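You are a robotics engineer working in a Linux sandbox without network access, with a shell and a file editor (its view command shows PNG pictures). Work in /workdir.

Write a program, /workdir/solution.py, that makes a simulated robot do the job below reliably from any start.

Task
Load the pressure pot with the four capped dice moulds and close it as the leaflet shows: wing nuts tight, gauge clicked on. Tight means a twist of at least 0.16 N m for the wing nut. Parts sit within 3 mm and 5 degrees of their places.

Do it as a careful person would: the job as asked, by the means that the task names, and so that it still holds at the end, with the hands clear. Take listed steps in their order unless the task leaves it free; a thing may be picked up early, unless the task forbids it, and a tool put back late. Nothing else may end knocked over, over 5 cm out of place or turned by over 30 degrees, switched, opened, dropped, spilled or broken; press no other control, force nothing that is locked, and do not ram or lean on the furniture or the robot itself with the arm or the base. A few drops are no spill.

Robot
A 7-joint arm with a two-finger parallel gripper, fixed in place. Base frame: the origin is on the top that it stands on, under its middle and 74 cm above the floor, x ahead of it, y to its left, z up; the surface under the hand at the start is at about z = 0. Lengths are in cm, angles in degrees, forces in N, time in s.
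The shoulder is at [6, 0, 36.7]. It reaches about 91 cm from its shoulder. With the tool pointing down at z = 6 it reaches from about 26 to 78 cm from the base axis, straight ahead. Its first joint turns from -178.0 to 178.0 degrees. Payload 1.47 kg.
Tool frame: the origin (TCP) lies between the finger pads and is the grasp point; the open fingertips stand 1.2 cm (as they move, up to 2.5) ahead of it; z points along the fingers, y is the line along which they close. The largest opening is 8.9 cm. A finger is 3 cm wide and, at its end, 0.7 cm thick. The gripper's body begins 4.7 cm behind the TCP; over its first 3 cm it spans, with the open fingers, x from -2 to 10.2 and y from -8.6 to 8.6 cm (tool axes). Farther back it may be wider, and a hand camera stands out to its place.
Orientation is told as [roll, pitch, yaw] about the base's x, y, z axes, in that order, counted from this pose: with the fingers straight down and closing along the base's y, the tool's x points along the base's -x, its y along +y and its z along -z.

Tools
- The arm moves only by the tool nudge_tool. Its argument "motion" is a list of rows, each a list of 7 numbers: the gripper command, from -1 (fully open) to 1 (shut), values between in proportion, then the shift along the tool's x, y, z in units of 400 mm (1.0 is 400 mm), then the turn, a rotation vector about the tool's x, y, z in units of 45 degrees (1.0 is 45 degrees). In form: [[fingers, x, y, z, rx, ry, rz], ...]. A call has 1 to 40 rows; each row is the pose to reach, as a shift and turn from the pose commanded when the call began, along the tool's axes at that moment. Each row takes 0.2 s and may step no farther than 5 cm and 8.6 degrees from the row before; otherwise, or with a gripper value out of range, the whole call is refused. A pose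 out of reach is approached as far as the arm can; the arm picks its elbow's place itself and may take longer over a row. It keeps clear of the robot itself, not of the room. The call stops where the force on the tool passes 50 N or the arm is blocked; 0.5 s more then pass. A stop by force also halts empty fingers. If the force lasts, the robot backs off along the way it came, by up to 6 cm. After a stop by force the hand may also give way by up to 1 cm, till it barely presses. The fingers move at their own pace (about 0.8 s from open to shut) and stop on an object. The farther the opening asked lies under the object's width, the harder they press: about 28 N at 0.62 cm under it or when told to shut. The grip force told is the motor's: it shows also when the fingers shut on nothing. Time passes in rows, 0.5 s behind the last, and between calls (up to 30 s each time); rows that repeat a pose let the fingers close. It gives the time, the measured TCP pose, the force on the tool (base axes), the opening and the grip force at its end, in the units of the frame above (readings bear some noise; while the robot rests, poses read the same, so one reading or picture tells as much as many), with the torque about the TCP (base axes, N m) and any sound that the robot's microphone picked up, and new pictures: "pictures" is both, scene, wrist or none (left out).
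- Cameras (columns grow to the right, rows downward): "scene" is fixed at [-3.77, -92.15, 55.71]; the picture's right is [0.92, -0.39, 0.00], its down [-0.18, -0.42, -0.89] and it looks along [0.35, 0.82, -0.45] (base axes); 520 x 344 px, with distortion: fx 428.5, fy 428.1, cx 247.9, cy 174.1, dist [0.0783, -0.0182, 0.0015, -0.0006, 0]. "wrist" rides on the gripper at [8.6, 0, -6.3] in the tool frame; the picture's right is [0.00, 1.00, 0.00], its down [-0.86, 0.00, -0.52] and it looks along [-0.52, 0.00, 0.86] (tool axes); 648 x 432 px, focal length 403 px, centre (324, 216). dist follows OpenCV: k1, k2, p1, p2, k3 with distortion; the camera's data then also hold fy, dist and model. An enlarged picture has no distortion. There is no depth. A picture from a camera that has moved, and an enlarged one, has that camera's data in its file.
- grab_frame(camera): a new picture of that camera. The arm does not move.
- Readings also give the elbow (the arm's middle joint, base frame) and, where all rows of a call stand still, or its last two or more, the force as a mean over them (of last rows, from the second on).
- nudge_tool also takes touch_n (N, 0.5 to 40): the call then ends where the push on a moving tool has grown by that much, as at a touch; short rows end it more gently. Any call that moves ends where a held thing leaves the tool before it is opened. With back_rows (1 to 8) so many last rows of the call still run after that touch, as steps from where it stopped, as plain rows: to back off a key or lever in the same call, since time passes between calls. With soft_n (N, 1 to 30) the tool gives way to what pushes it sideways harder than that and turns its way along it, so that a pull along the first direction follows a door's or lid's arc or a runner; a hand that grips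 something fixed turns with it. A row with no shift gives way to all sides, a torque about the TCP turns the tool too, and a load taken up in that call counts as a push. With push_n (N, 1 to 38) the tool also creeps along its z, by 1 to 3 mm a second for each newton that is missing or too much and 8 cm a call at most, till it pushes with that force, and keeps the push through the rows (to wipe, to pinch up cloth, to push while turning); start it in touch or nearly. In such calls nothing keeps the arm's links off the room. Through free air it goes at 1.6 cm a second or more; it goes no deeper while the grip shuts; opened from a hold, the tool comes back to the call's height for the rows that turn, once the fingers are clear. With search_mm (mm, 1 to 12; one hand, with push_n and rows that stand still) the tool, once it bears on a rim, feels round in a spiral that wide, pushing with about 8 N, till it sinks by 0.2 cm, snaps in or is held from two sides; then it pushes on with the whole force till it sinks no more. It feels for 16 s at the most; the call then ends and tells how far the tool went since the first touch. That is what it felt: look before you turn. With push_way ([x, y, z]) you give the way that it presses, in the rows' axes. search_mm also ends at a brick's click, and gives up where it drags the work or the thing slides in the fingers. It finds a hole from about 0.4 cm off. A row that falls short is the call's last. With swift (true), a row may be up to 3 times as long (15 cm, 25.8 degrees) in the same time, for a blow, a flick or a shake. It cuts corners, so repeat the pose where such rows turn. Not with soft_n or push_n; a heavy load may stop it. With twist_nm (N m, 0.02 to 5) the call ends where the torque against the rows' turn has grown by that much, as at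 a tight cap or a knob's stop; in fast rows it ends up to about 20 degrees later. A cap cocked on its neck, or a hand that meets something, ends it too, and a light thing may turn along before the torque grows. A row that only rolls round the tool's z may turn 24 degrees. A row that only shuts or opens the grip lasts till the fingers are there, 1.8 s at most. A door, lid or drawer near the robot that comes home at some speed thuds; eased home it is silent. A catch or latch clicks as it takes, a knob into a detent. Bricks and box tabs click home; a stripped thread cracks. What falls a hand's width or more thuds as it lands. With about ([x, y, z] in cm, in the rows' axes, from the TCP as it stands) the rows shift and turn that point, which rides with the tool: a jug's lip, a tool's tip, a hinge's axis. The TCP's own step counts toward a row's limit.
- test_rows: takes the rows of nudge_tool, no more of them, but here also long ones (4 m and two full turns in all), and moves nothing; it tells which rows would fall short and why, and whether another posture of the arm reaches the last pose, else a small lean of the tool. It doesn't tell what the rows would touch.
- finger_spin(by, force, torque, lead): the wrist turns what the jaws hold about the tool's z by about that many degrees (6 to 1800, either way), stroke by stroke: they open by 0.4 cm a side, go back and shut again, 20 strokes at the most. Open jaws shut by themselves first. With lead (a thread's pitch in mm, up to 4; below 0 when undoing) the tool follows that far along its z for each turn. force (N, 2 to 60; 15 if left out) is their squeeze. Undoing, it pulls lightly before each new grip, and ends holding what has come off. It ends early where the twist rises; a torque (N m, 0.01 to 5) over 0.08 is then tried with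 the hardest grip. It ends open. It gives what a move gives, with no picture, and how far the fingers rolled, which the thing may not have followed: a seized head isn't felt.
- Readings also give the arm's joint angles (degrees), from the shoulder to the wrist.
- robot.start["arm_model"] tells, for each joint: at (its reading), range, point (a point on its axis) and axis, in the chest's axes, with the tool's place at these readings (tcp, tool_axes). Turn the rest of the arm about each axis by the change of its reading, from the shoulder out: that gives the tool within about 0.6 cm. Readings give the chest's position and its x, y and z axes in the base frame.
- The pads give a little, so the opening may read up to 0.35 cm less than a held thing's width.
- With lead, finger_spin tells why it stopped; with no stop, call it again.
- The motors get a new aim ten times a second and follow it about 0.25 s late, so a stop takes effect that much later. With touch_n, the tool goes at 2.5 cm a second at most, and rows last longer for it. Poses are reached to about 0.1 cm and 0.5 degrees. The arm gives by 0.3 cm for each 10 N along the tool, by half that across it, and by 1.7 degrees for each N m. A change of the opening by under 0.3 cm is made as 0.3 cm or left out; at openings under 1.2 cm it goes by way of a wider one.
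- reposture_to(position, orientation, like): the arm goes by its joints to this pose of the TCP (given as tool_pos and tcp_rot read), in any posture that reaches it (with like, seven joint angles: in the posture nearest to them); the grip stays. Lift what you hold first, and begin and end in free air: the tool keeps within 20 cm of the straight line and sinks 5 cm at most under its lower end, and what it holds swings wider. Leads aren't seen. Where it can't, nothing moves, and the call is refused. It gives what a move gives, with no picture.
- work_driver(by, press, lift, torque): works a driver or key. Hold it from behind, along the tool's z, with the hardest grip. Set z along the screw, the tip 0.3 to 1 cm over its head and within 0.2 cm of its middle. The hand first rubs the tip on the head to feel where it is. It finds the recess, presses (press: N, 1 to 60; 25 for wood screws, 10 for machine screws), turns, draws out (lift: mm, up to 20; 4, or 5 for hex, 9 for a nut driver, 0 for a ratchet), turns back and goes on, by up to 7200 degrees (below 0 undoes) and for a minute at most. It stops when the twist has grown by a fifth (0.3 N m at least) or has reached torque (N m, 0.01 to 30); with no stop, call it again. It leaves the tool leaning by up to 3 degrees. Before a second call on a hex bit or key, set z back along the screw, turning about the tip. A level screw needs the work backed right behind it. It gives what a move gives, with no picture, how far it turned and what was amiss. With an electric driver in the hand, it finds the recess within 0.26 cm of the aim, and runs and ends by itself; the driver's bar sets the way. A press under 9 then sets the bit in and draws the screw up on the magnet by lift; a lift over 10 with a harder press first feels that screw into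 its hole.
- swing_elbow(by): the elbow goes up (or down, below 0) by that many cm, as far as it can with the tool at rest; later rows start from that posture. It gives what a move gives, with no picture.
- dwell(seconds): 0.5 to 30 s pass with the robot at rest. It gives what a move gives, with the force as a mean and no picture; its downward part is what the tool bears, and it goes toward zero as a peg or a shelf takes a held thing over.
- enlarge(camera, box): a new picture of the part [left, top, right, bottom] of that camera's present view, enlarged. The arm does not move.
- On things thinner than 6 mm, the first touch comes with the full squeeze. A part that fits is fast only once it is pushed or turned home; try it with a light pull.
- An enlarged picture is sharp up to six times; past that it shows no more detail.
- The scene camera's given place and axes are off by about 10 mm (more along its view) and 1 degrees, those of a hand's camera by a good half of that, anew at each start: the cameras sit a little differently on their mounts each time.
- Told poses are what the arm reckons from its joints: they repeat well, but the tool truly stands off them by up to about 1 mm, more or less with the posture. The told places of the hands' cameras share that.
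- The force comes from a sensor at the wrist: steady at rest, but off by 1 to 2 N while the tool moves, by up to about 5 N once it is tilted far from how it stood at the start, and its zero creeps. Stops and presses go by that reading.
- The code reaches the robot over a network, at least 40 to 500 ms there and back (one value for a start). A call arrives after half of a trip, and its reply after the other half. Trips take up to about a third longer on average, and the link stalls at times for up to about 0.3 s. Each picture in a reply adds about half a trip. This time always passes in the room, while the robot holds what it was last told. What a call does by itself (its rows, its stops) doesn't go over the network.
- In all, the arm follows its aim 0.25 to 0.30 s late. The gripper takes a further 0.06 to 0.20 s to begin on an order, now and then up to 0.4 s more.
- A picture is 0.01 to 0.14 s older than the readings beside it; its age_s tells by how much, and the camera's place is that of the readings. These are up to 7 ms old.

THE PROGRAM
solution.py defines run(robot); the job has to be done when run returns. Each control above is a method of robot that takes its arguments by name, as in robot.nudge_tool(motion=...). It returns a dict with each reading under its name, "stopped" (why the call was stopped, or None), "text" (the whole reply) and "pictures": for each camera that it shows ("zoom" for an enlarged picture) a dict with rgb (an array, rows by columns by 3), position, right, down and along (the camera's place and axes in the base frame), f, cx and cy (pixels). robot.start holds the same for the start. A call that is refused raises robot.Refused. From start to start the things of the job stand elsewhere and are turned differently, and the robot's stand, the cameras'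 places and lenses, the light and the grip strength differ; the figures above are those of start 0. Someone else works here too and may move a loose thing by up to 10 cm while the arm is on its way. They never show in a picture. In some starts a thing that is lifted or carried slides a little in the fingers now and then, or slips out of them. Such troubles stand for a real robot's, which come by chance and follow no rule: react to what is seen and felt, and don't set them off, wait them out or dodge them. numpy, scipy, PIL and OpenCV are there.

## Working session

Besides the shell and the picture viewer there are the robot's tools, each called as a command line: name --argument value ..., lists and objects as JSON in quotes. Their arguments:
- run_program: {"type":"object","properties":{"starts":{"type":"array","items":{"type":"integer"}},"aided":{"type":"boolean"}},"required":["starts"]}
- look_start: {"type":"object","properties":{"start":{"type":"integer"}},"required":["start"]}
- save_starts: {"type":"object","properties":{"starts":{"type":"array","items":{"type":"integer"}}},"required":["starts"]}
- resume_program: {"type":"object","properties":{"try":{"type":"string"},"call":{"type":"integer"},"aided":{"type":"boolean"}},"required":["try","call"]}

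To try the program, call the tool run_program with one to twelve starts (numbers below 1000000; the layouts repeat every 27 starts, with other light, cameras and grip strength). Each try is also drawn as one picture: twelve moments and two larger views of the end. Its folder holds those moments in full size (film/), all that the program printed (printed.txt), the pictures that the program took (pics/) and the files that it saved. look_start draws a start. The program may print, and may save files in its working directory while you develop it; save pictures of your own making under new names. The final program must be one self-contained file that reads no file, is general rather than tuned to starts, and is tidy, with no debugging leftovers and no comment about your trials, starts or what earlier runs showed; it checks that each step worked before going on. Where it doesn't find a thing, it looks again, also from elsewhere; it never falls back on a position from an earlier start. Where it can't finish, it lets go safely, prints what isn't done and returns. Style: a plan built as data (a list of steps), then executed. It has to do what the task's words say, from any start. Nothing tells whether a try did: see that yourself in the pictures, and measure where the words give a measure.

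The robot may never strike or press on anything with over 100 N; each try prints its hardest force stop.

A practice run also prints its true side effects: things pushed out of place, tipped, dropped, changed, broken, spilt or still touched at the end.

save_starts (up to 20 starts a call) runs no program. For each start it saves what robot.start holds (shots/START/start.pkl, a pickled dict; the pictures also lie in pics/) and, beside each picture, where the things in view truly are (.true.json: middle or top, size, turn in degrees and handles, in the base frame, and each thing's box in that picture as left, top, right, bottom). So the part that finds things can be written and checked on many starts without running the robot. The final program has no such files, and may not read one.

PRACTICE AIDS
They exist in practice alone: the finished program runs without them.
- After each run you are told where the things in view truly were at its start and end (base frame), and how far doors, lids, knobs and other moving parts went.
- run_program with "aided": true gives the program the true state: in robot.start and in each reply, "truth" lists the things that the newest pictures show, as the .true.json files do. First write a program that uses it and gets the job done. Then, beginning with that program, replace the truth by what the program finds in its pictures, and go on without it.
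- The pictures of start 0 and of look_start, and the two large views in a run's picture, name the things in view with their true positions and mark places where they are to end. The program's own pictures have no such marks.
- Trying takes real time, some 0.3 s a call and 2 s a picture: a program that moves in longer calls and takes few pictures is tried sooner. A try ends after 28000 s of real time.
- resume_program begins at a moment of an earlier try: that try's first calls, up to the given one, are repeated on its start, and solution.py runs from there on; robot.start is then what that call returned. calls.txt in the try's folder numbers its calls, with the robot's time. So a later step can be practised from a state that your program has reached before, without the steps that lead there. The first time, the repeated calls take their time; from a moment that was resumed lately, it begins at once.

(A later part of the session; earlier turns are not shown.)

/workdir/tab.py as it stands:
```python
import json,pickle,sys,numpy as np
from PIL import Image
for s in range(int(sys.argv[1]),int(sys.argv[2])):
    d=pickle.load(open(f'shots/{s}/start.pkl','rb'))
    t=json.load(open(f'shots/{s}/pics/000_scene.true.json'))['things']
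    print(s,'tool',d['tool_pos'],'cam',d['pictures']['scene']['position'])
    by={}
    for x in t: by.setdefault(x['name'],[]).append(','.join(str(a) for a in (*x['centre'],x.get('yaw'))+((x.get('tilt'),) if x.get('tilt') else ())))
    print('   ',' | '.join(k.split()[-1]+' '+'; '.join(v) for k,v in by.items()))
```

View /workdir/pics/m0.png

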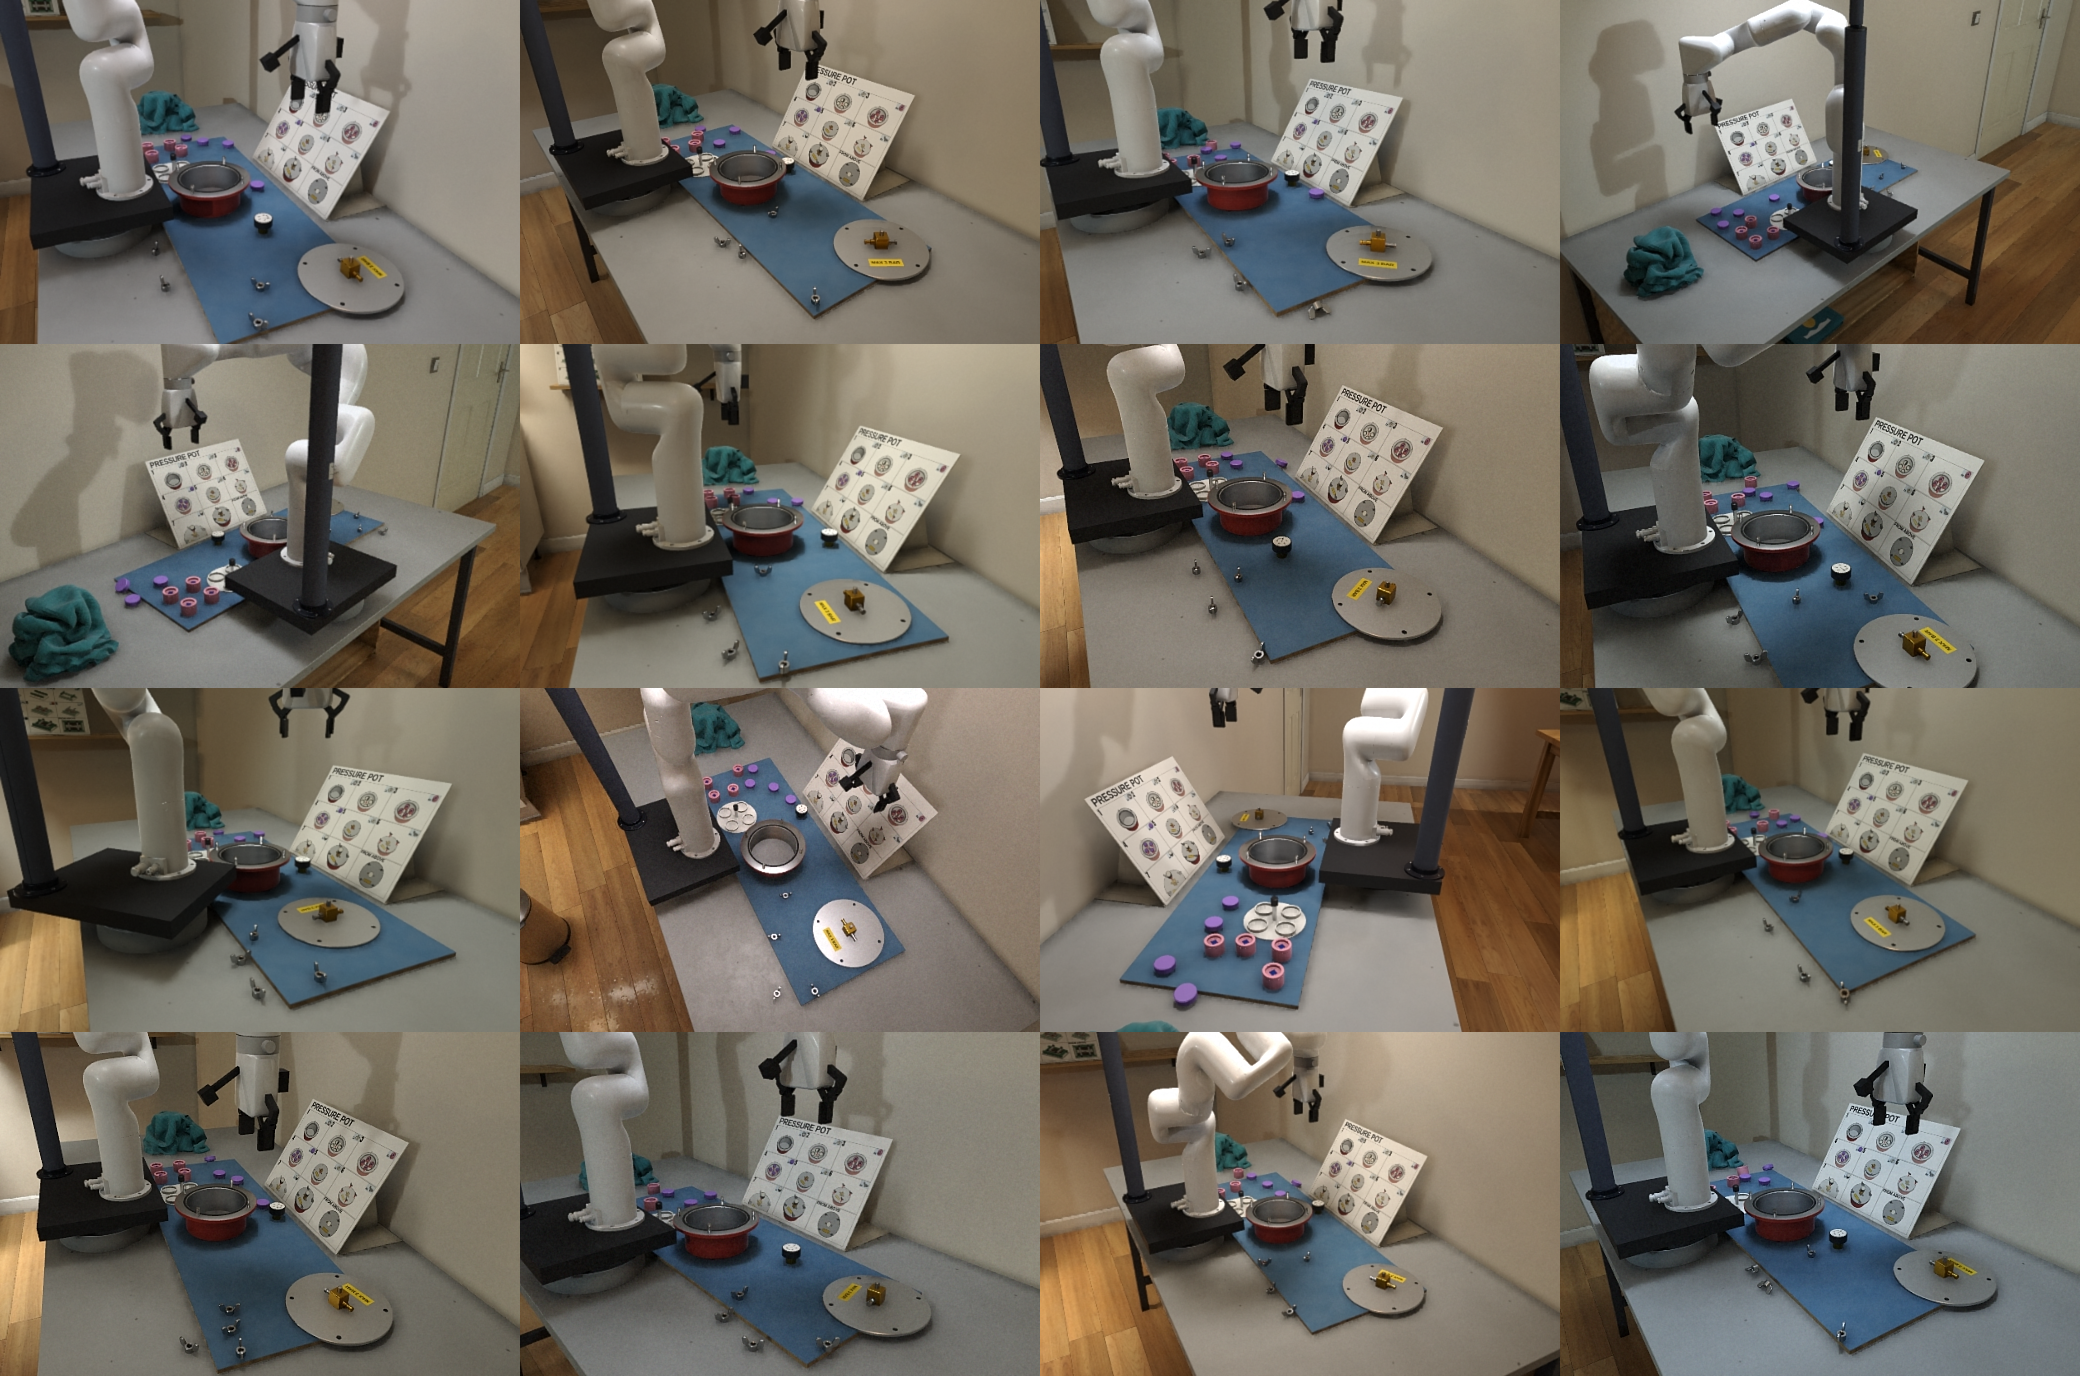

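```bash
cd /workdir; cat > solution.py <<'E'
import numpy as np, cv2, pickle, os, sys
from scipy.spatial.transform import Rotation as Rot
R0=np.diag([-1.,1,-1])
def rot(rpy): return Rot.from_euler('xyz',rpy,degrees=True).as_matrix()@R0
class Arm:
    def __init__(s,robot):
        s.r=robot; s.last=robot.start; s.p=np.array(robot.start['tool_pos'],float); s.R=rot(robot.start['tcp_rot']); s.g=-1
    def go(s,p,R,pictures='none',**k):
        p=np.array(p,float)
        d=s.R.T@(p-s.p); rv=Rot.from_matrix(s.R.T@R).as_rotvec(degrees=True)
        n=int(max(1,np.ceil(np.linalg.norm(d)/4),np.ceil(np.linalg.norm(rv)/8)))
        rows=[[s.g,*(d*i/n/40),*(rv*i/n/45)] for i in range(1,n+1)]
        s.last=s.r.nudge_tool(motion=[[float(x) for x in r] for r in rows],pictures=pictures,**k)
        s.p=p; s.R=R
        print(s.last['text'])
        return s.last
def run(robot):
    print(os.getcwd(), sys.version, os.path.exists('/workdir/tab.py'))
    print([a for a in dir(robot)])
    print(robot.start.keys()); print(robot.start.get('truth'))
    a=Arm(robot)
    a.go([41,3.4,36],rot([0,0,0]))
    a.go([40,3.4,33],rot([0,-30,0]),pictures='both')
    print({k:v for k,v in a.last.items() if k not in('pictures','text')})
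    for j in range(3):
        for i in range(3):
            r=robot.enlarge(camera='wrist',box=[i*200,j*130,i*200+248,j*130+165])
    print(r['text']); print({k:(v if k!='rgb' else v.shape) for k,v in r['pictures']['zoom'].items()})
E
```

```text
(no output)
```

run_program --starts '[0]' --aided true

```text
start 0: the program ran to its end; ended at 12 s after 11 calls; force stops 0; side effects: none; picture: runs/004_start0/film.png
truly, at the start (base frame, cm): mould carrier middle [22.5, 21.0, 4.2], turned -90.0 degrees; dice mould middle [18.5, 39.5, 2.5], turned 90.0 degrees; mould cap middle [37.5, 39.5, 1.9], turned 90.0 degrees; dice mould middle [18.5, 32.1, 2.5], turned 90.0 degrees; mould cap middle [33.7, 46.9, 0.9], turned 66.0 degrees; dice mould middle [26.0, 39.5, 2.5], turned 90.0 degrees; mould cap middle [44.7, 34.1, 1.9], turned -40.0 degrees; dice mould middle [28.2, 33.4, 2.5], turned 135.0 degrees; mould cap middle [41.1, 2.6, 1.9], turned -138.0 degrees; pot cover middle [42.8, -37.9, 3.5], turned 91.0 degrees; wing nut middle [9.1, -14.2, 1.1], turned 66.0 degrees; wing nut middle [24.7, -34.6, 2.1], turned -49.0 degrees; wing nut middle [8.3, -26.2, 1.1], turned 103.0 degrees; wing nut middle [20.4, -42.9, 2.1], turned -58.0 degrees; pressure gauge middle [33.6, -17.0, 2.9], turned 106.0 degrees; pressure pot middle [26.5, 0.0, 6.0], turned -90.0 degrees
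truly, at the end (base frame, cm): mould carrier middle [22.5, 21.0, 4.2], turned -90.0 degrees; dice mould middle [18.5, 39.5, 2.5], turned 90.0 degrees; mould cap middle [37.5, 39.5, 1.9], turned 90.0 degrees; dice mould middle [18.5, 32.1, 2.5], turned 90.0 degrees; mould cap middle [33.7, 46.9, 0.9], turned 66.0 degrees; dice mould middle [26.0, 39.5, 2.5], turned 90.0 degrees; mould cap middle [44.7, 34.1, 1.9], turned -40.0 degrees; dice mould middle [28.2, 33.4, 2.5], turned 135.0 degrees; mould cap middle [41.1, 2.6, 1.9], turned -138.0 degrees; pot cover middle [42.8, -37.9, 3.5], turned 91.0 degrees; wing nut middle [9.1, -14.2, 1.1], turned 66.0 degrees; wing nut middle [24.7, -34.6, 2.1], turned -49.0 degrees; wing nut middle [8.3, -26.2, 1.1], turned 103.0 degrees; wing nut middle [20.4, -42.9, 2.1], turned -58.0 degrees; pressure gauge middle [33.6, -17.0, 2.9], turned 106.0 degrees; pot leaflet middle [59.4, 3.4, 13.3], turned -89.0 degrees
of": [20.0, -360.0], 'chest position': [0.01, 0.0, 36.69], 'chest axes': [[1.0, 0.0, 0.0], [0.0, 1.0, 0.0], [0.0, 0.0, 1.0]], 'truth': [{'name': 'mould carrier', 'centre': [22.5, 21.0, 4.2], 'size': [14.3, 14.3, 6.4], 'yaw': -90.0, 'tilt': 0, 'foot_top_z': [1.0, 7.4]}, {'name': 'dice mould', 'centre': [18.5, 39.5, 2.5], 'size': [4.0, 4.0, 3.0], 'yaw': 90.0, 'tilt': 0, 'foot_top_z': [1.0, 4.0]}, {'name': 'mould cap', 'centre': [37.5, 39.5, 1.9], 'size': [4.0, 4.0, 1.8], 'yaw': 90.0, 'tilt': 0, 'foot_top_z': [1.0, 2.8]}, {'name': 'dice mould', 'centre': [18.5, 32.1, 2.5], 'size': [4.0, 4.0, 3.0], 'yaw': 90.0, 'tilt': 0, 'foot_top_z': [1.0, 4.0]}, {'name': 'mould cap', 'centre': [33.7, 46.9, 0.9], 'size': [4.0, 4.0, 1.8], 'yaw': 66.0, 'tilt': 0, 'foot_top_z': [0.0, 1.8]}, {'name': 'dice mould', 'centre': [26.0, 39.5, 2.5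], 'size': [4.0, 4.0, 3.0], 'yaw': 90.0, 'tilt': 0, 'foot_top_z': [1.0, 4.0]}, {'name': 'mould cap', 'centre': [44.7, 34.1, 1.9], 'size': [4.0, 4.0, 1.8], 'yaw': -40.0, 'tilt': 0, 'foot_top_z': [1.0, 2.8]}, {'name': 'dice mould', 'centre': [28.2, 33.4, 2.5], 'size': [4.0, 4.0, 3.0], 'yaw': 135.0, 'tilt': 0, 'foot_top_z': [1.0, 4.0]}, {'name': 'mould cap', 'centre': [41.1, 2.6, 1.9], 'size': [4.0, 4.0, 1.8], 'yaw': -138.0, 'tilt': 0, 'foot_top_z': [1.0, 2.8]}, {'name': 'pot cover', 'centre': [42.8, -37.9, 3.5], 'size': [20.6, 20.6, 4.9], 'yaw': 91.0, 'tilt': 0, 'foot_top_z': [1.0, 5.9]}, {'name': 'wing nut', 'centre': [9.1, -14.2, 1.1], 'size': [4.0, 1.7, 2.2], 'yaw': 66.0, 'tilt': 0, 'foot_top_z': [0.0, 2.2]}, {'name': 'wing nut', 'centre': [24.7, -34.6, 2.1], 'size': [4.0, 1.7, 2.2], 'yaw': -49.0, 'tilt': 0, 'foot_top_z': [1.0, 3.2]}, {'name': 'wing nut', 'centre': [8.3, -26.2, 1.1], 'size': [4.0, 1.7, 2.2], 'yaw': 103.0, 'tilt': 0, 'foot_top_z': [0.0, 2.2]}, {'name': 'wing nut', 'centre': [20.4, -42.9, 2.1], 'size': [4.0, 1.7, 2.2], 'yaw': -58.0, 'tilt': 0, 'foot_top_z': [1.0, 3.2]}, {'name': 'pressure gauge', 'centre': [33.6, -17.0, 2.9], 'size': [4.4, 4.4, 3.8], 'yaw': 106.0, 'tilt': 0, 'foot_top_z': [1.0, 4.8]}, {'name': 'pot leaflet', 'centre': [59.4, 3.4, 13.3], 'size': [42.0, 19.3, 26.5], 'yaw': -89.0, 'tilt': 0, 'foot_top_z': [0.0, 26.5]}]}
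2.61 times; it has an f, cx and cy of its own
{'position': array([29.47,  3.35, 34.23]), 'right': array([0.0049, 1.    , 0.0045]), 'down': array([ 0.4845, -0.0063,  0.8748]), 'along': array([ 0.8748, -0.0021, -0.4845]), 'f': 1052.2, 'cx': -198.6, 'cy': -114.5, 'age_s': 0.034, 'rgb': (432, 648, 3)}
```

```bash
cd /workdir; ls -R runs/004_start0; cut -c1-400 runs/004_start0/printed.txt; cat runs/004_start0/calls.txt | cut -c1-200
```

```text
runs/004_start0:
calls.txt
film
film.png
pics
printed.txt
solution.py

runs/004_start0/film:
00_0s.png
01_0s.png
02_5s.png
03_5s.png
04_5s.png
05_5s.png
06_10s.png
07_10s.png
08_10s.png
09_10s.png
10_12s.png
11_12s.png

runs/004_start0/pics:
000_scene.json
000_scene.png
000_wrist.json
000_wrist.png
002_scene.json
002_scene.png
002_wrist.json
002_wrist.png
003_zoom.json
003_zoom.png
004_zoom.json
004_zoom.png
005_zoom.json
005_zoom.png
006_zoom.json
006_zoom.png
007_zoom.json
007_zoom.png
008_zoom.json
008_zoom.png
009_zoom.json
009_zoom.png
010_zoom.json
010_zoom.png
012_zoom.json
012_zoom.png
/workdir/runs/004_start0 3.13.15 (main, Aug  5 2026, 12:25:43) [GCC 15.3.0] True
['Refused', '__class__', '__delattr__', '__dict__', '__dir__', '__doc__', '__eq__', '__firstlineno__', '__format__', '__ge__', '__getattr__', '__getattribute__', '__getstate__', '__gt__', '__hash__', '__init__', '__init_subclass__', '__le__', '__lt__', '__module__', '__ne__', '__new__', '__reduce__', '__reduce_ex__', '__repr__', '__setattr__', '__sizeof__', '__static_attributes__', '__str__', '__s
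dict_keys(['stopped', 'text', 'clock', 'tool_pos', 'tcp_rot', 'contact_force', 'torque', 'gripper_width', 'grip_force', 'joint angles', 'elbow', 'chest position', 'chest axes', 'truth', 'pictures', 'arm_model'])
[{'name': 'mould carrier', 'centre': [22.5, 21.0, 4.2], 'size': [14.3, 14.3, 6.4], 'yaw': -90.0, 'tilt': 0, 'foot_top_z': [1.0, 7.4]}, {'name': 'dice mould', 'centre': [18.5, 39.5, 2.5], 'size': [4.0, 4.0, 3.0], 'yaw': 90.0, 'tilt': 0, 'foot_top_z': [1.0, 4.0]}, {'name': 'mould cap', 'centre': [37.5, 39.5, 1.9], 'size': [4.0, 4.0, 1.8], 'yaw': 90.0, 'tilt': 0, 'foot_top_z': [1.0, 2.8]}, {'name': '
clock: 3.0
tool_pos: [41.03, 3.23, 36.02]
tcp_rot: [0.0, 0.0, 0.0]
contact_force: [0.3, 0.5, -0.1]
torque: [-0.08, 0.04, 0.0]
gripper_width: 8.88
grip_force: 0.0
joint angles: [-27.8, -27.8, 28.1, 134.5, 13.5, 70.9, 173.0]
elbow: [-1.3, 6.61, 64.8]
joints allow a turn about the tool's z of: [60.0, -360.0]
chest position: [0.01, 0.0, 36.69]
chest axes: [[1.0, 0.0, 0.0], [0.0, 1.0, 0.0], [0.0, 0.0, 1.0]]
clock: 4.9
tool_pos: [40.05, 3.28, 33.01]
tcp_rot: [0.2, -30.0, -0.4]
contact_force: [-0.3, 0.2, -0.3]
torque: [-0.02, -0.05, -0.05]
gripper_width: 8.88
grip_force: 0.0
joint angles: [-19.8, -53.6, 29.3, 165.1, 35.1, 37.8, 162.2]
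elbow: [-12.71, 9.49, 57.81]
joints allow a turn about the tool's z of: [20.0, -360.0]
chest position: [0.01, 0.0, 36.69]
chest axes: [[1.0, 0.0, 0.0], [0.0, 1.0, 0.0], [0.0, 0.0, 1.0]]
{'stopped': None, 'clock': 4.9, 'tool_pos': [40.05, 3.28, 33.01], 'tcp_rot': [0.2, -30.0, -0.4], 'contact_force': [-0.3, 0.2, -0.3], 'torque': [-0.02, -0.05, -0.05], 'gripper_width': 8.88, 'grip_force': 0.0, 'joint angles': [-19.8, -53.6, 29.3, 165.1, 35.1, 37.8, 162.2], 'elbow': [-12.71, 9.49, 57.81], "joints allow a turn about the tool's z of": [20.0, -360.0], 'chest position': [0.01, 0.0, 36.69
2.61 times; it has an f, cx and cy of its own
{'position': array([29.47,  3.35, 34.23]), 'right': array([0.0049, 1.    , 0.0045]), 'down': array([ 0.4845, -0.0063,  0.8748]), 'along': array([ 0.8748, -0.0021, -0.4845]), 'f': 1052.2, 'cx': -198.6, 'cy': -114.5, 'age_s': 0.034, 'rgb': (432, 648, 3)}
1 3.0 s nudge_tool
2 4.9 s nudge_tool
3 5.9 s enlarge
4 6.5 s enlarge
5 7.2 s enlarge
6 7.8 s enlarge
7 8.5 s enlarge
8 9.2 s enlarge
9 9.8 s enlarge
10 10.5 s enlarge
11 11.1 s enlarge
```

```bash
cd /workdir; python3 - <<'E'
from PIL import Image
import glob
f=sorted(glob.glob('runs/004_start0/pics/*zoom.png'))
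M=Image.new('RGB',(648*3,432*3))
for i,x in enumerate(f): M.paste(Image.open(x),(648*(i%3),432*(i//3)))
M.save('pics/m.png')
E
```

```text
(no output)
```

View /workdir/runs/004_start0/pics/002_wrist.png

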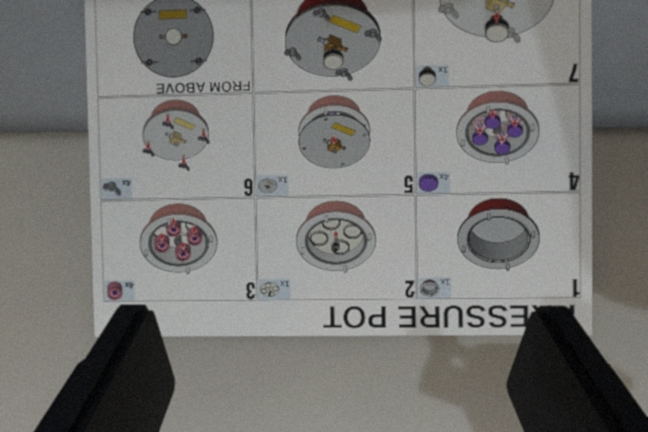

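View /workdir/pics/m.png

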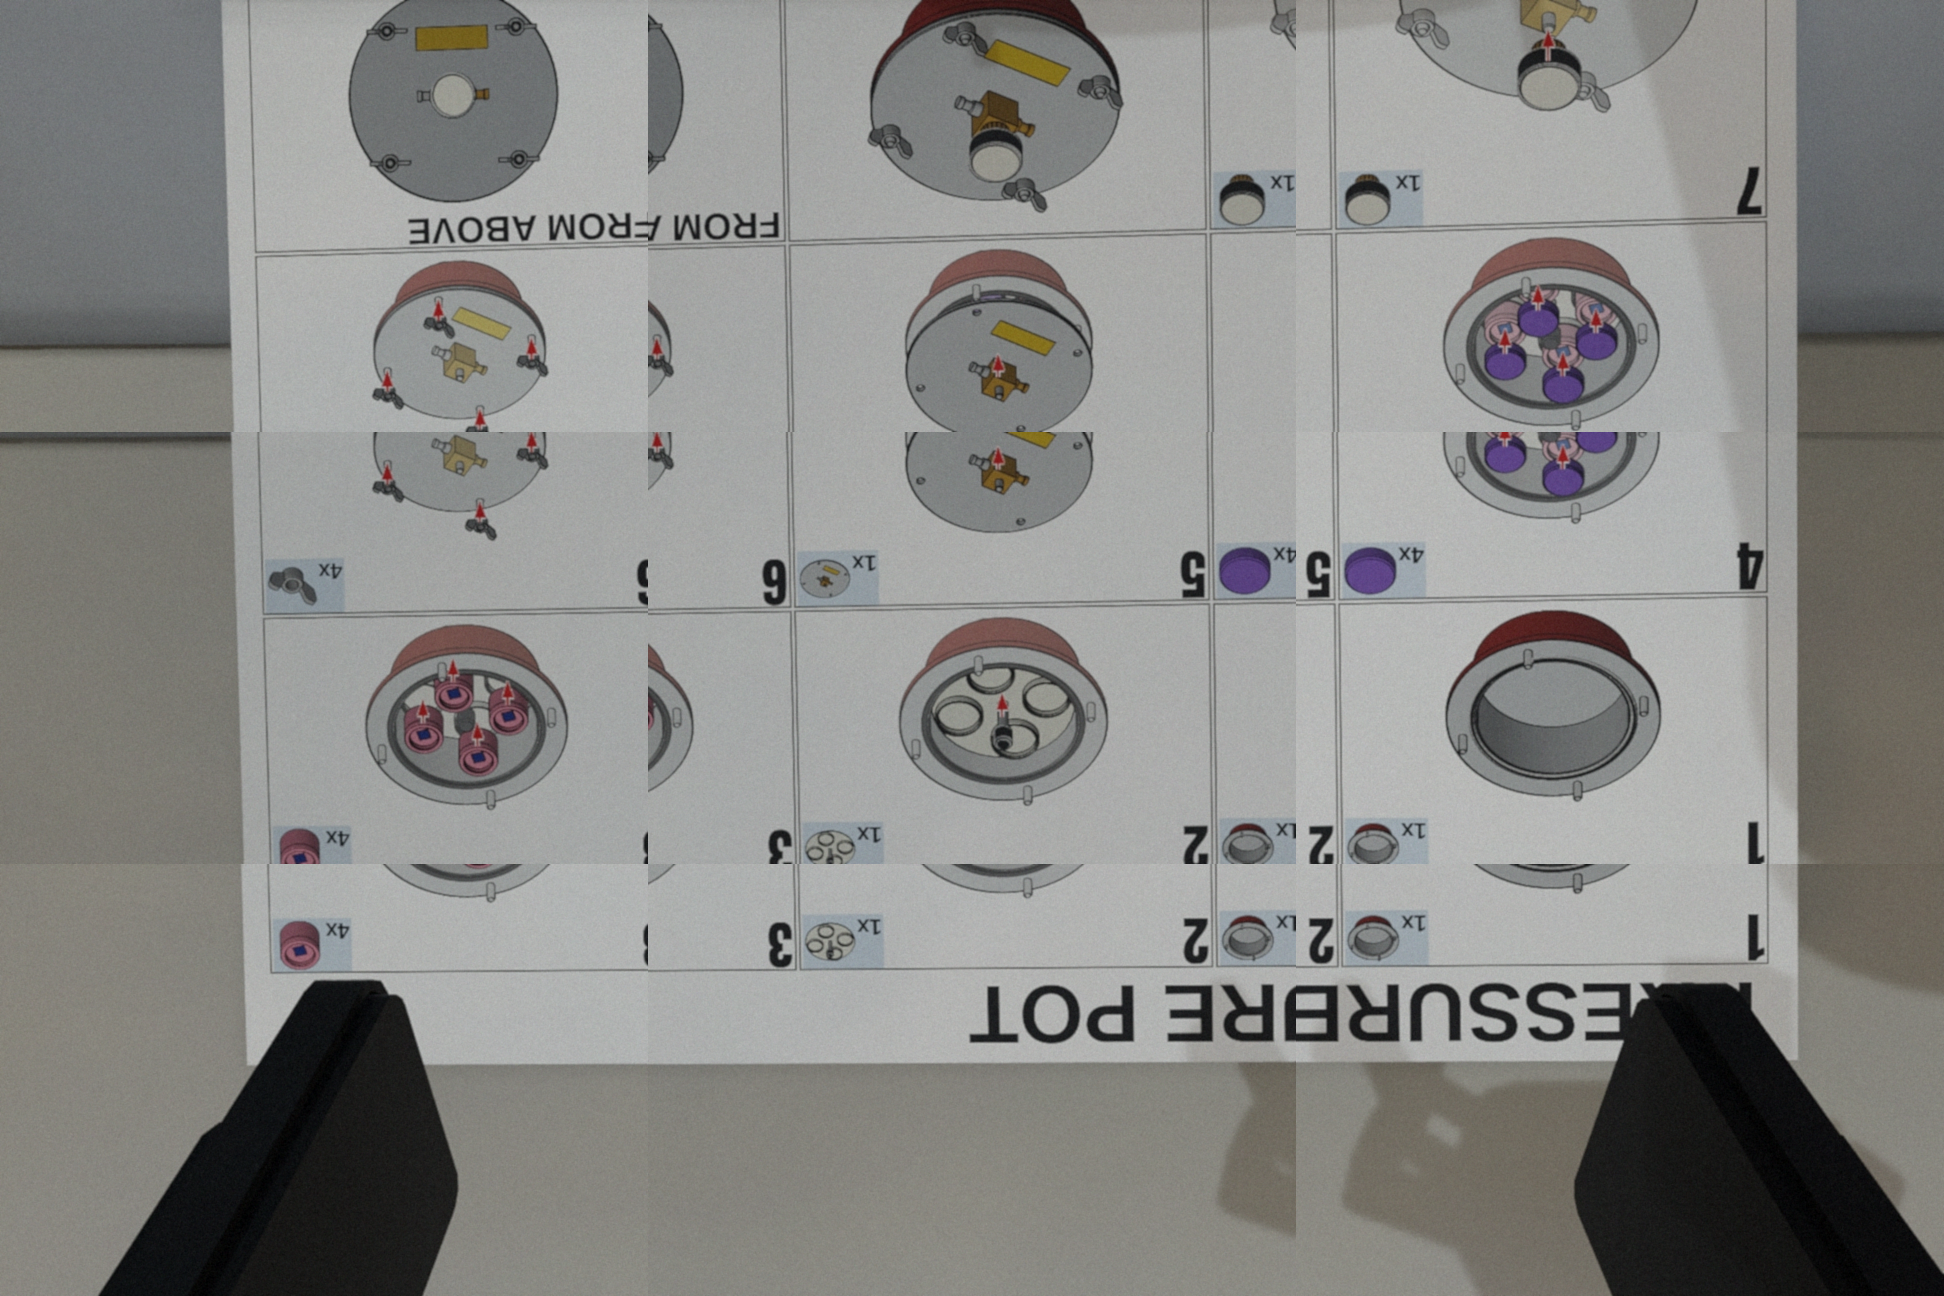

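```bash
cd /workdir; cat > dev.py <<'E'
import numpy as np, cv2, pickle, os, sys
from scipy.spatial.transform import Rotation as Rot
R0=np.diag([-1.,1,-1])
def rot(rpy): return Rot.from_euler('xyz',rpy,degrees=True).as_matrix()@R0
CP=np.array([8.6,0,-6.3]); CA=np.array([-0.5162,0,0.8565])
def project(pic,P):
    d=np.asarray(P,float)-pic['position']
    z=d@pic['along']
    return np.stack([pic['cx']+pic['f']*(d@pic['right'])/z, pic['cy']+pic['f']*(d@pic['down'])/z],-1)
class Arm:
    def __init__(s,robot):
        s.r=robot; s.last=robot.start; s.p=np.array(robot.start['tool_pos'],float); s.R=rot(robot.start['tcp_rot']); s.g=-1
    def rows(s,p,R,step=4,ang=8):
        p=np.array(p,float)
        d=s.R.T@(p-s.p); rv=Rot.from_matrix(s.R.T@R).as_rotvec(degrees=True)
        n=int(max(1,np.ceil(np.linalg.norm(d)/step),np.ceil(np.linalg.norm(rv)/ang)))
        return [[float(x) for x in [s.g,*(d*i/n/40),*(rv*i/n/45)]] for i in range(1,n+1)]
    def go(s,p,R=None,pictures='none',step=4,ang=8,hold=0,**k):
        R=s.R if R is None else R
        rows=s.rows(p,R,step,ang); rows+= [rows[-1]]*hold
        s.last=s.r.nudge_tool(motion=rows,pictures=pictures,**k)
        s.p=np.array(p,float); s.R=R
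        L=s.last
        e=np.linalg.norm(np.array(L['tool_pos'])-s.p)
        if L['stopped'] or e>0.5:
            print('!!',L['text']); s.p=np.array(L['tool_pos']); s.R=rot(L['tcp_rot'])
        else: print('go',np.round(p,2),L['tool_pos'],L['tcp_rot'],L['joint angles'],L['contact_force'],L['gripper_width'])
        return s.last
    def view(s,T,dist,yaw,pitch=0,**k):
        R=rot([0,pitch,yaw]); c=np.array(T)-dist*R@CA
        return s.go(c-R@CP,R,pictures='wrist',hold=1,**k)
    def zoom(s,T,size):
        pic=s.last['pictures']['wrist']; uv=project(pic,T); z=(np.array(T)-pic['position'])@pic['along']
        h=max(36,size/2*pic['f']/z); w=1.5*h
        u=np.clip(uv[0],w,648-w); v=np.clip(uv[1],h,432-h)
        return s.r.enlarge(camera='wrist',box=[int(u-w),int(v-h),int(u+w),int(v+h)])
E
cat > solution.py <<'E'
import sys; sys.path.insert(0,'/workdir')
from dev import *
def run(robot):
    a=Arm(robot)
    for P in [(26.5,0,6),(22.5,0,5),(20,6.5,11),(20,0,11),(9.1,-14.2,1.5),(8.3,-26.2,1.5),(18.5,12.1,3),(22.5,1,7)]:
        for yaw in (0,-90,90):
            rows=a.rows([P[0],P[1],25],rot([0,0,yaw]),100,400)
            rows+=a.rows(P,rot([0,0,yaw]),100,400)
            r=robot.test_rows(motion=rows)
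            print(P,yaw,r['text'])
    print(r.keys())
    a.go([41,3.4,36],rot([0,0,0]))
    a.go([41,3.4,27],rot([0,-22,0]),pictures='wrist')
    pic=a.last['pictures']['wrist']
    for j in range(3):
        for i in range(3):
            r=robot.enlarge(camera='wrist',box=[45+i*186,10+j*118,45+i*186+189,10+j*118+126])
E
```

```text
(no output)
```

run_program --starts '[0]'

```text
start 0: the program ran to its end; ended at 21 s after 35 calls; force stops 0; side effects: none; picture: runs/005_start0/film.png
truly, at the start (base frame, cm): mould carrier middle [22.5, 21.0, 4.2], turned -90.0 degrees; dice mould middle [18.5, 39.5, 2.5], turned 90.0 degrees; mould cap middle [37.5, 39.5, 1.9], turned 90.0 degrees; dice mould middle [18.5, 32.1, 2.5], turned 90.0 degrees; mould cap middle [33.7, 46.9, 0.9], turned 66.0 degrees; dice mould middle [26.0, 39.5, 2.5], turned 90.0 degrees; mould cap middle [44.7, 34.1, 1.9], turned -40.0 degrees; dice mould middle [28.2, 33.4, 2.5], turned 135.0 degrees; mould cap middle [41.1, 2.6, 1.9], turned -138.0 degrees; pot cover middle [42.8, -37.9, 3.5], turned 91.0 degrees; wing nut middle [9.1, -14.2, 1.1], turned 66.0 degrees; wing nut middle [24.7, -34.6, 2.1], turned -49.0 degrees; wing nut middle [8.3, -26.2, 1.1], turned 103.0 degrees; wing nut middle [20.4, -42.9, 2.1], turned -58.0 degrees; pressure gauge middle [33.6, -17.0, 2.9], turned 106.0 degrees; pressure pot middle [26.5, 0.0, 6.0], turned -90.0 degrees
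truly, at the end (base frame, cm): mould carrier middle [22.5, 21.0, 4.2], turned -90.0 degrees; dice mould middle [18.5, 39.5, 2.5], turned 90.0 degrees; mould cap middle [37.5, 39.5, 1.9], turned 90.0 degrees; dice mould middle [18.5, 32.1, 2.5], turned 90.0 degrees; mould cap middle [33.7, 46.9, 0.9], turned 66.0 degrees; dice mould middle [26.0, 39.5, 2.5], turned 90.0 degrees; mould cap middle [44.7, 34.1, 1.9], turned -40.0 degrees; dice mould middle [28.2, 33.4, 2.5], turned 135.0 degrees; mould cap middle [41.1, 2.6, 1.9], turned -138.0 degrees; pot cover middle [42.8, -37.9, 3.5], turned 91.0 degrees; wing nut middle [9.1, -14.2, 1.1], turned 66.0 degrees; wing nut middle [24.7, -34.6, 2.1], turned -49.0 degrees; wing nut middle [8.3, -26.2, 1.1], turned 103.0 degrees; wing nut middle [20.4, -42.9, 2.1], turned -58.0 degrees; pressure gauge middle [33.6, -17.0, 2.9], turned 106.0 degrees; pot leaflet middle [59.4, 3.4, 13.3], turned -89.0 degrees
re reaches the last pose from here; it does with the tool turned by [30.0, 0.0, 0.0] degrees about the base axes)
(9.1, -14.2, 1.5) 90 would fall short: row 2 (row 2: joint 2, 4 at its end (1 is at the shoulder); short by 17.6 cm and 0.0 degrees; no clear posture reaches the last pose from here; it does with the tool turned by [30.0, 0.0, 0.0] degrees about the base axes)
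(8.3, -26.2, 1.5) 0 every row is in reach
(8.3, -26.2, 1.5) -90 would fall short: row 2 (row 2: joint 7 at its end (1 is at the shoulder); short by 8.1 cm and 0.0 degrees; another posture of the arm reaches the last pose)
(8.3, -26.2, 1.5) 90 every row is in reach
(18.5, 12.1, 3) 0 would fall short: row 1, 2 (row 1: the arm would meet the robot's body; short by 10.0 cm and 0.0 degrees; no clear posture reaches the last pose from here; it does with the tool turned by [-11.0, 11.0, 0.0] degrees about the base axes)
(18.5, 12.1, 3) -90 would fall short: row 1, 2 (row 1: joint 7 at its end (1 is at the shoulder); short by 13.6 cm and 30.0 degrees; no clear posture reaches the last pose from here; it does with the tool turned by [0.0, 30.0, 0.0] degrees about the base axes)
(18.5, 12.1, 3) 90 would fall short: row 2 (row 2: joint 4, 7 at its end (1 is at the shoulder); short by 12.1 cm and 0.0 degrees; no clear posture reaches the last pose from here; it does with the tool turned by [0.0, 30.0, 0.0] degrees about the base axes)
(22.5, 1, 7) 0 would fall short: row 1, 2 (row 1: the arm would meet the robot's body; short by 1.2 cm and 0.0 degrees; no clear posture reaches the last pose from here; it does with the tool turned by [-11.0, 11.0, 0.0] degrees about the base axes)
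(22.5, 1, 7) -90 would fall short: row 1, 2 (row 1: joint 2, 7 at its end (1 is at the shoulder); short by 5.4 cm and 16.0 degrees; no clear posture reaches the last pose from here; it does with the tool turned by [0.0, 15.0, 0.0] degrees about the base axes)
(22.5, 1, 7) 90 would fall short: row 2 (row 2: joint 2, 4 at its end (1 is at the shoulder); short by 8.7 cm and 0.0 degrees; no clear posture reaches the last pose from here; it does with the tool turned by [-11.0, 11.0, 0.0] degrees about the base axes)
dict_keys(['stopped', 'text', 'would fall short', 'pictures'])
go [41.   3.4 36. ] [40.98, 3.35, 36.0] [0.0, 0.0, 0.0] [-27.7, -27.9, 28.2, 134.6, 13.5, 70.9, 173.2] [0.1, -0.3, -0.1] 8.88
go [41.   3.4 27. ] [41.0, 3.39, 27.05] [0.0, -21.7, -0.2] [-21.5, -37.9, 32.6, 163.4, 31.8, 31.3, 164.5] [-0.1, -0.1, -0.5] 8.88
```

```bash
cd /workdir; cut -c1-330 runs/005_start0/printed.txt | head -16; cat > mont.py <<'E'
import sys,glob
from PIL import Image
# usage: mont.py cols scale [r] files...
cols=int(sys.argv[1]); sc=float(sys.argv[2]); f=sys.argv[3:]
flip=f[0]=='r'
if flip: f=f[1:]
im=[Image.open(x).convert('RGB') for x in f]
w,h=int(max(i.size[0] for i in im)*sc),int(max(i.size[1] for i in im)*sc)
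M=Image.new('RGB',(w*cols,h*((len(im)+cols-1)//cols)))
for i,x in enumerate(im): M.paste(x.resize((int(x.size[0]*sc),int(x.size[1]*sc)),Image.LANCZOS),(w*(i%cols),h*(i//cols)))
if flip: M=M.rotate(180)
M.save('/workdir/pics/m.png')
E
python3 mont.py 3 1 r runs/005_start0/pics/*zoom.png
```

```text
(26.5, 0, 6) 0 would fall short: row 2 (row 2: the arm would meet the robot's body; short by 8.2 cm and 0.0 degrees; another posture of the arm reaches the last pose)
(26.5, 0, 6) -90 would fall short: row 1, 2 (row 1: joint 2, 7 at its end (1 is at the shoulder); short by 4.8 cm and 16.0 degrees; another posture of the arm reaches the last pose)
(26.5, 0, 6) 90 every row is in reach
(22.5, 0, 5) 0 would fall short: row 1, 2 (row 1: the arm would meet the robot's body; short by 0.5 cm and 0.0 degrees; no clear posture reaches the last pose from here; it does with the tool turned by [0.0, 15.0, 0.0] degrees about the base axes)
(22.5, 0, 5) -90 would fall short: row 1, 2 (row 1: joint 2, 7 at its end (1 is at the shoulder); short by 4.9 cm and 15.0 degrees; no clear posture reaches the last pose from here; it does with the tool turned by [0.0, 15.0, 0.0] degrees about the base axes)
(22.5, 0, 5) 90 would fall short: row 2 (row 2: joint 2, 4 at its end (1 is at the shoulder); short by 10.1 cm and 0.0 degrees; no clear posture reaches the last pose from here; it does with the tool turned by [-11.0, 11.0, 0.0] degrees about the base axes)
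(20, 6.5, 11) 0 would fall short: row 1, 2 (row 1: the arm would meet the robot's body; short by 7.5 cm and 0.0 degrees; another posture of the arm reaches the last pose)
(20, 6.5, 11) -90 would fall short: row 1, 2 (row 1: joint 7 at its end (1 is at the shoulder); short by 9.5 cm and 24.0 degrees; another posture of the arm reaches the last pose)
(20, 6.5, 11) 90 would fall short: row 2 (row 2: joint 2, 4 at its end (1 is at the shoulder); short by 6.6 cm and 0.0 degrees; another posture of the arm reaches the last pose)
(20, 0, 11) 0 would fall short: row 1, 2 (row 1: the arm would meet the robot's body; short by 4.1 cm and 0.0 degrees; no clear posture reaches the last pose from here; it does with the tool turned by [-21.0, 21.0, 0.0] degrees about the base axes)
(20, 0, 11) -90 would fall short: row 1, 2 (row 1: the arm would meet the robot's body; short by 7.2 cm and 21.0 degrees; no clear posture reaches the last pose from here; it does with the tool turned by [0.0, 30.0, 0.0] degrees about the base axes)
(20, 0, 11) 90 would fall short: row 1, 2 (row 1: the arm would meet the robot's body; short by 1.4 cm and 4.0 degrees; no clear posture reaches the last pose from here; it does with the tool turned by [0.0, 30.0, 0.0] degrees about the base axes)
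(9.1, -14.2, 1.5) 0 would fall short: row 2 (row 2: the arm would meet the robot's body; short by 23.5 cm and 0.0 degrees; no clear posture reaches the last pose from here)
(9.1, -14.2, 1.5) -90 would fall short: row 1, 2 (row 1: the arm would meet the robot's body; short by 8.2 cm and 21.0 degrees; no clear posture reaches the last pose from here; it does with the tool turned by [30.0, 0.0, 0.0] degrees about the base axes)
(9.1, -14.2, 1.5) 90 would fall short: row 2 (row 2: joint 2, 4 at its end (1 is at the shoulder); short by 17.6 cm and 0.0 degrees; no clear posture reaches the last pose from here; it does with the tool turned by [30.0, 0.0, 0.0] degrees about the base axes)
(8.3, -26.2, 1.5) 0 every row is in reach
```

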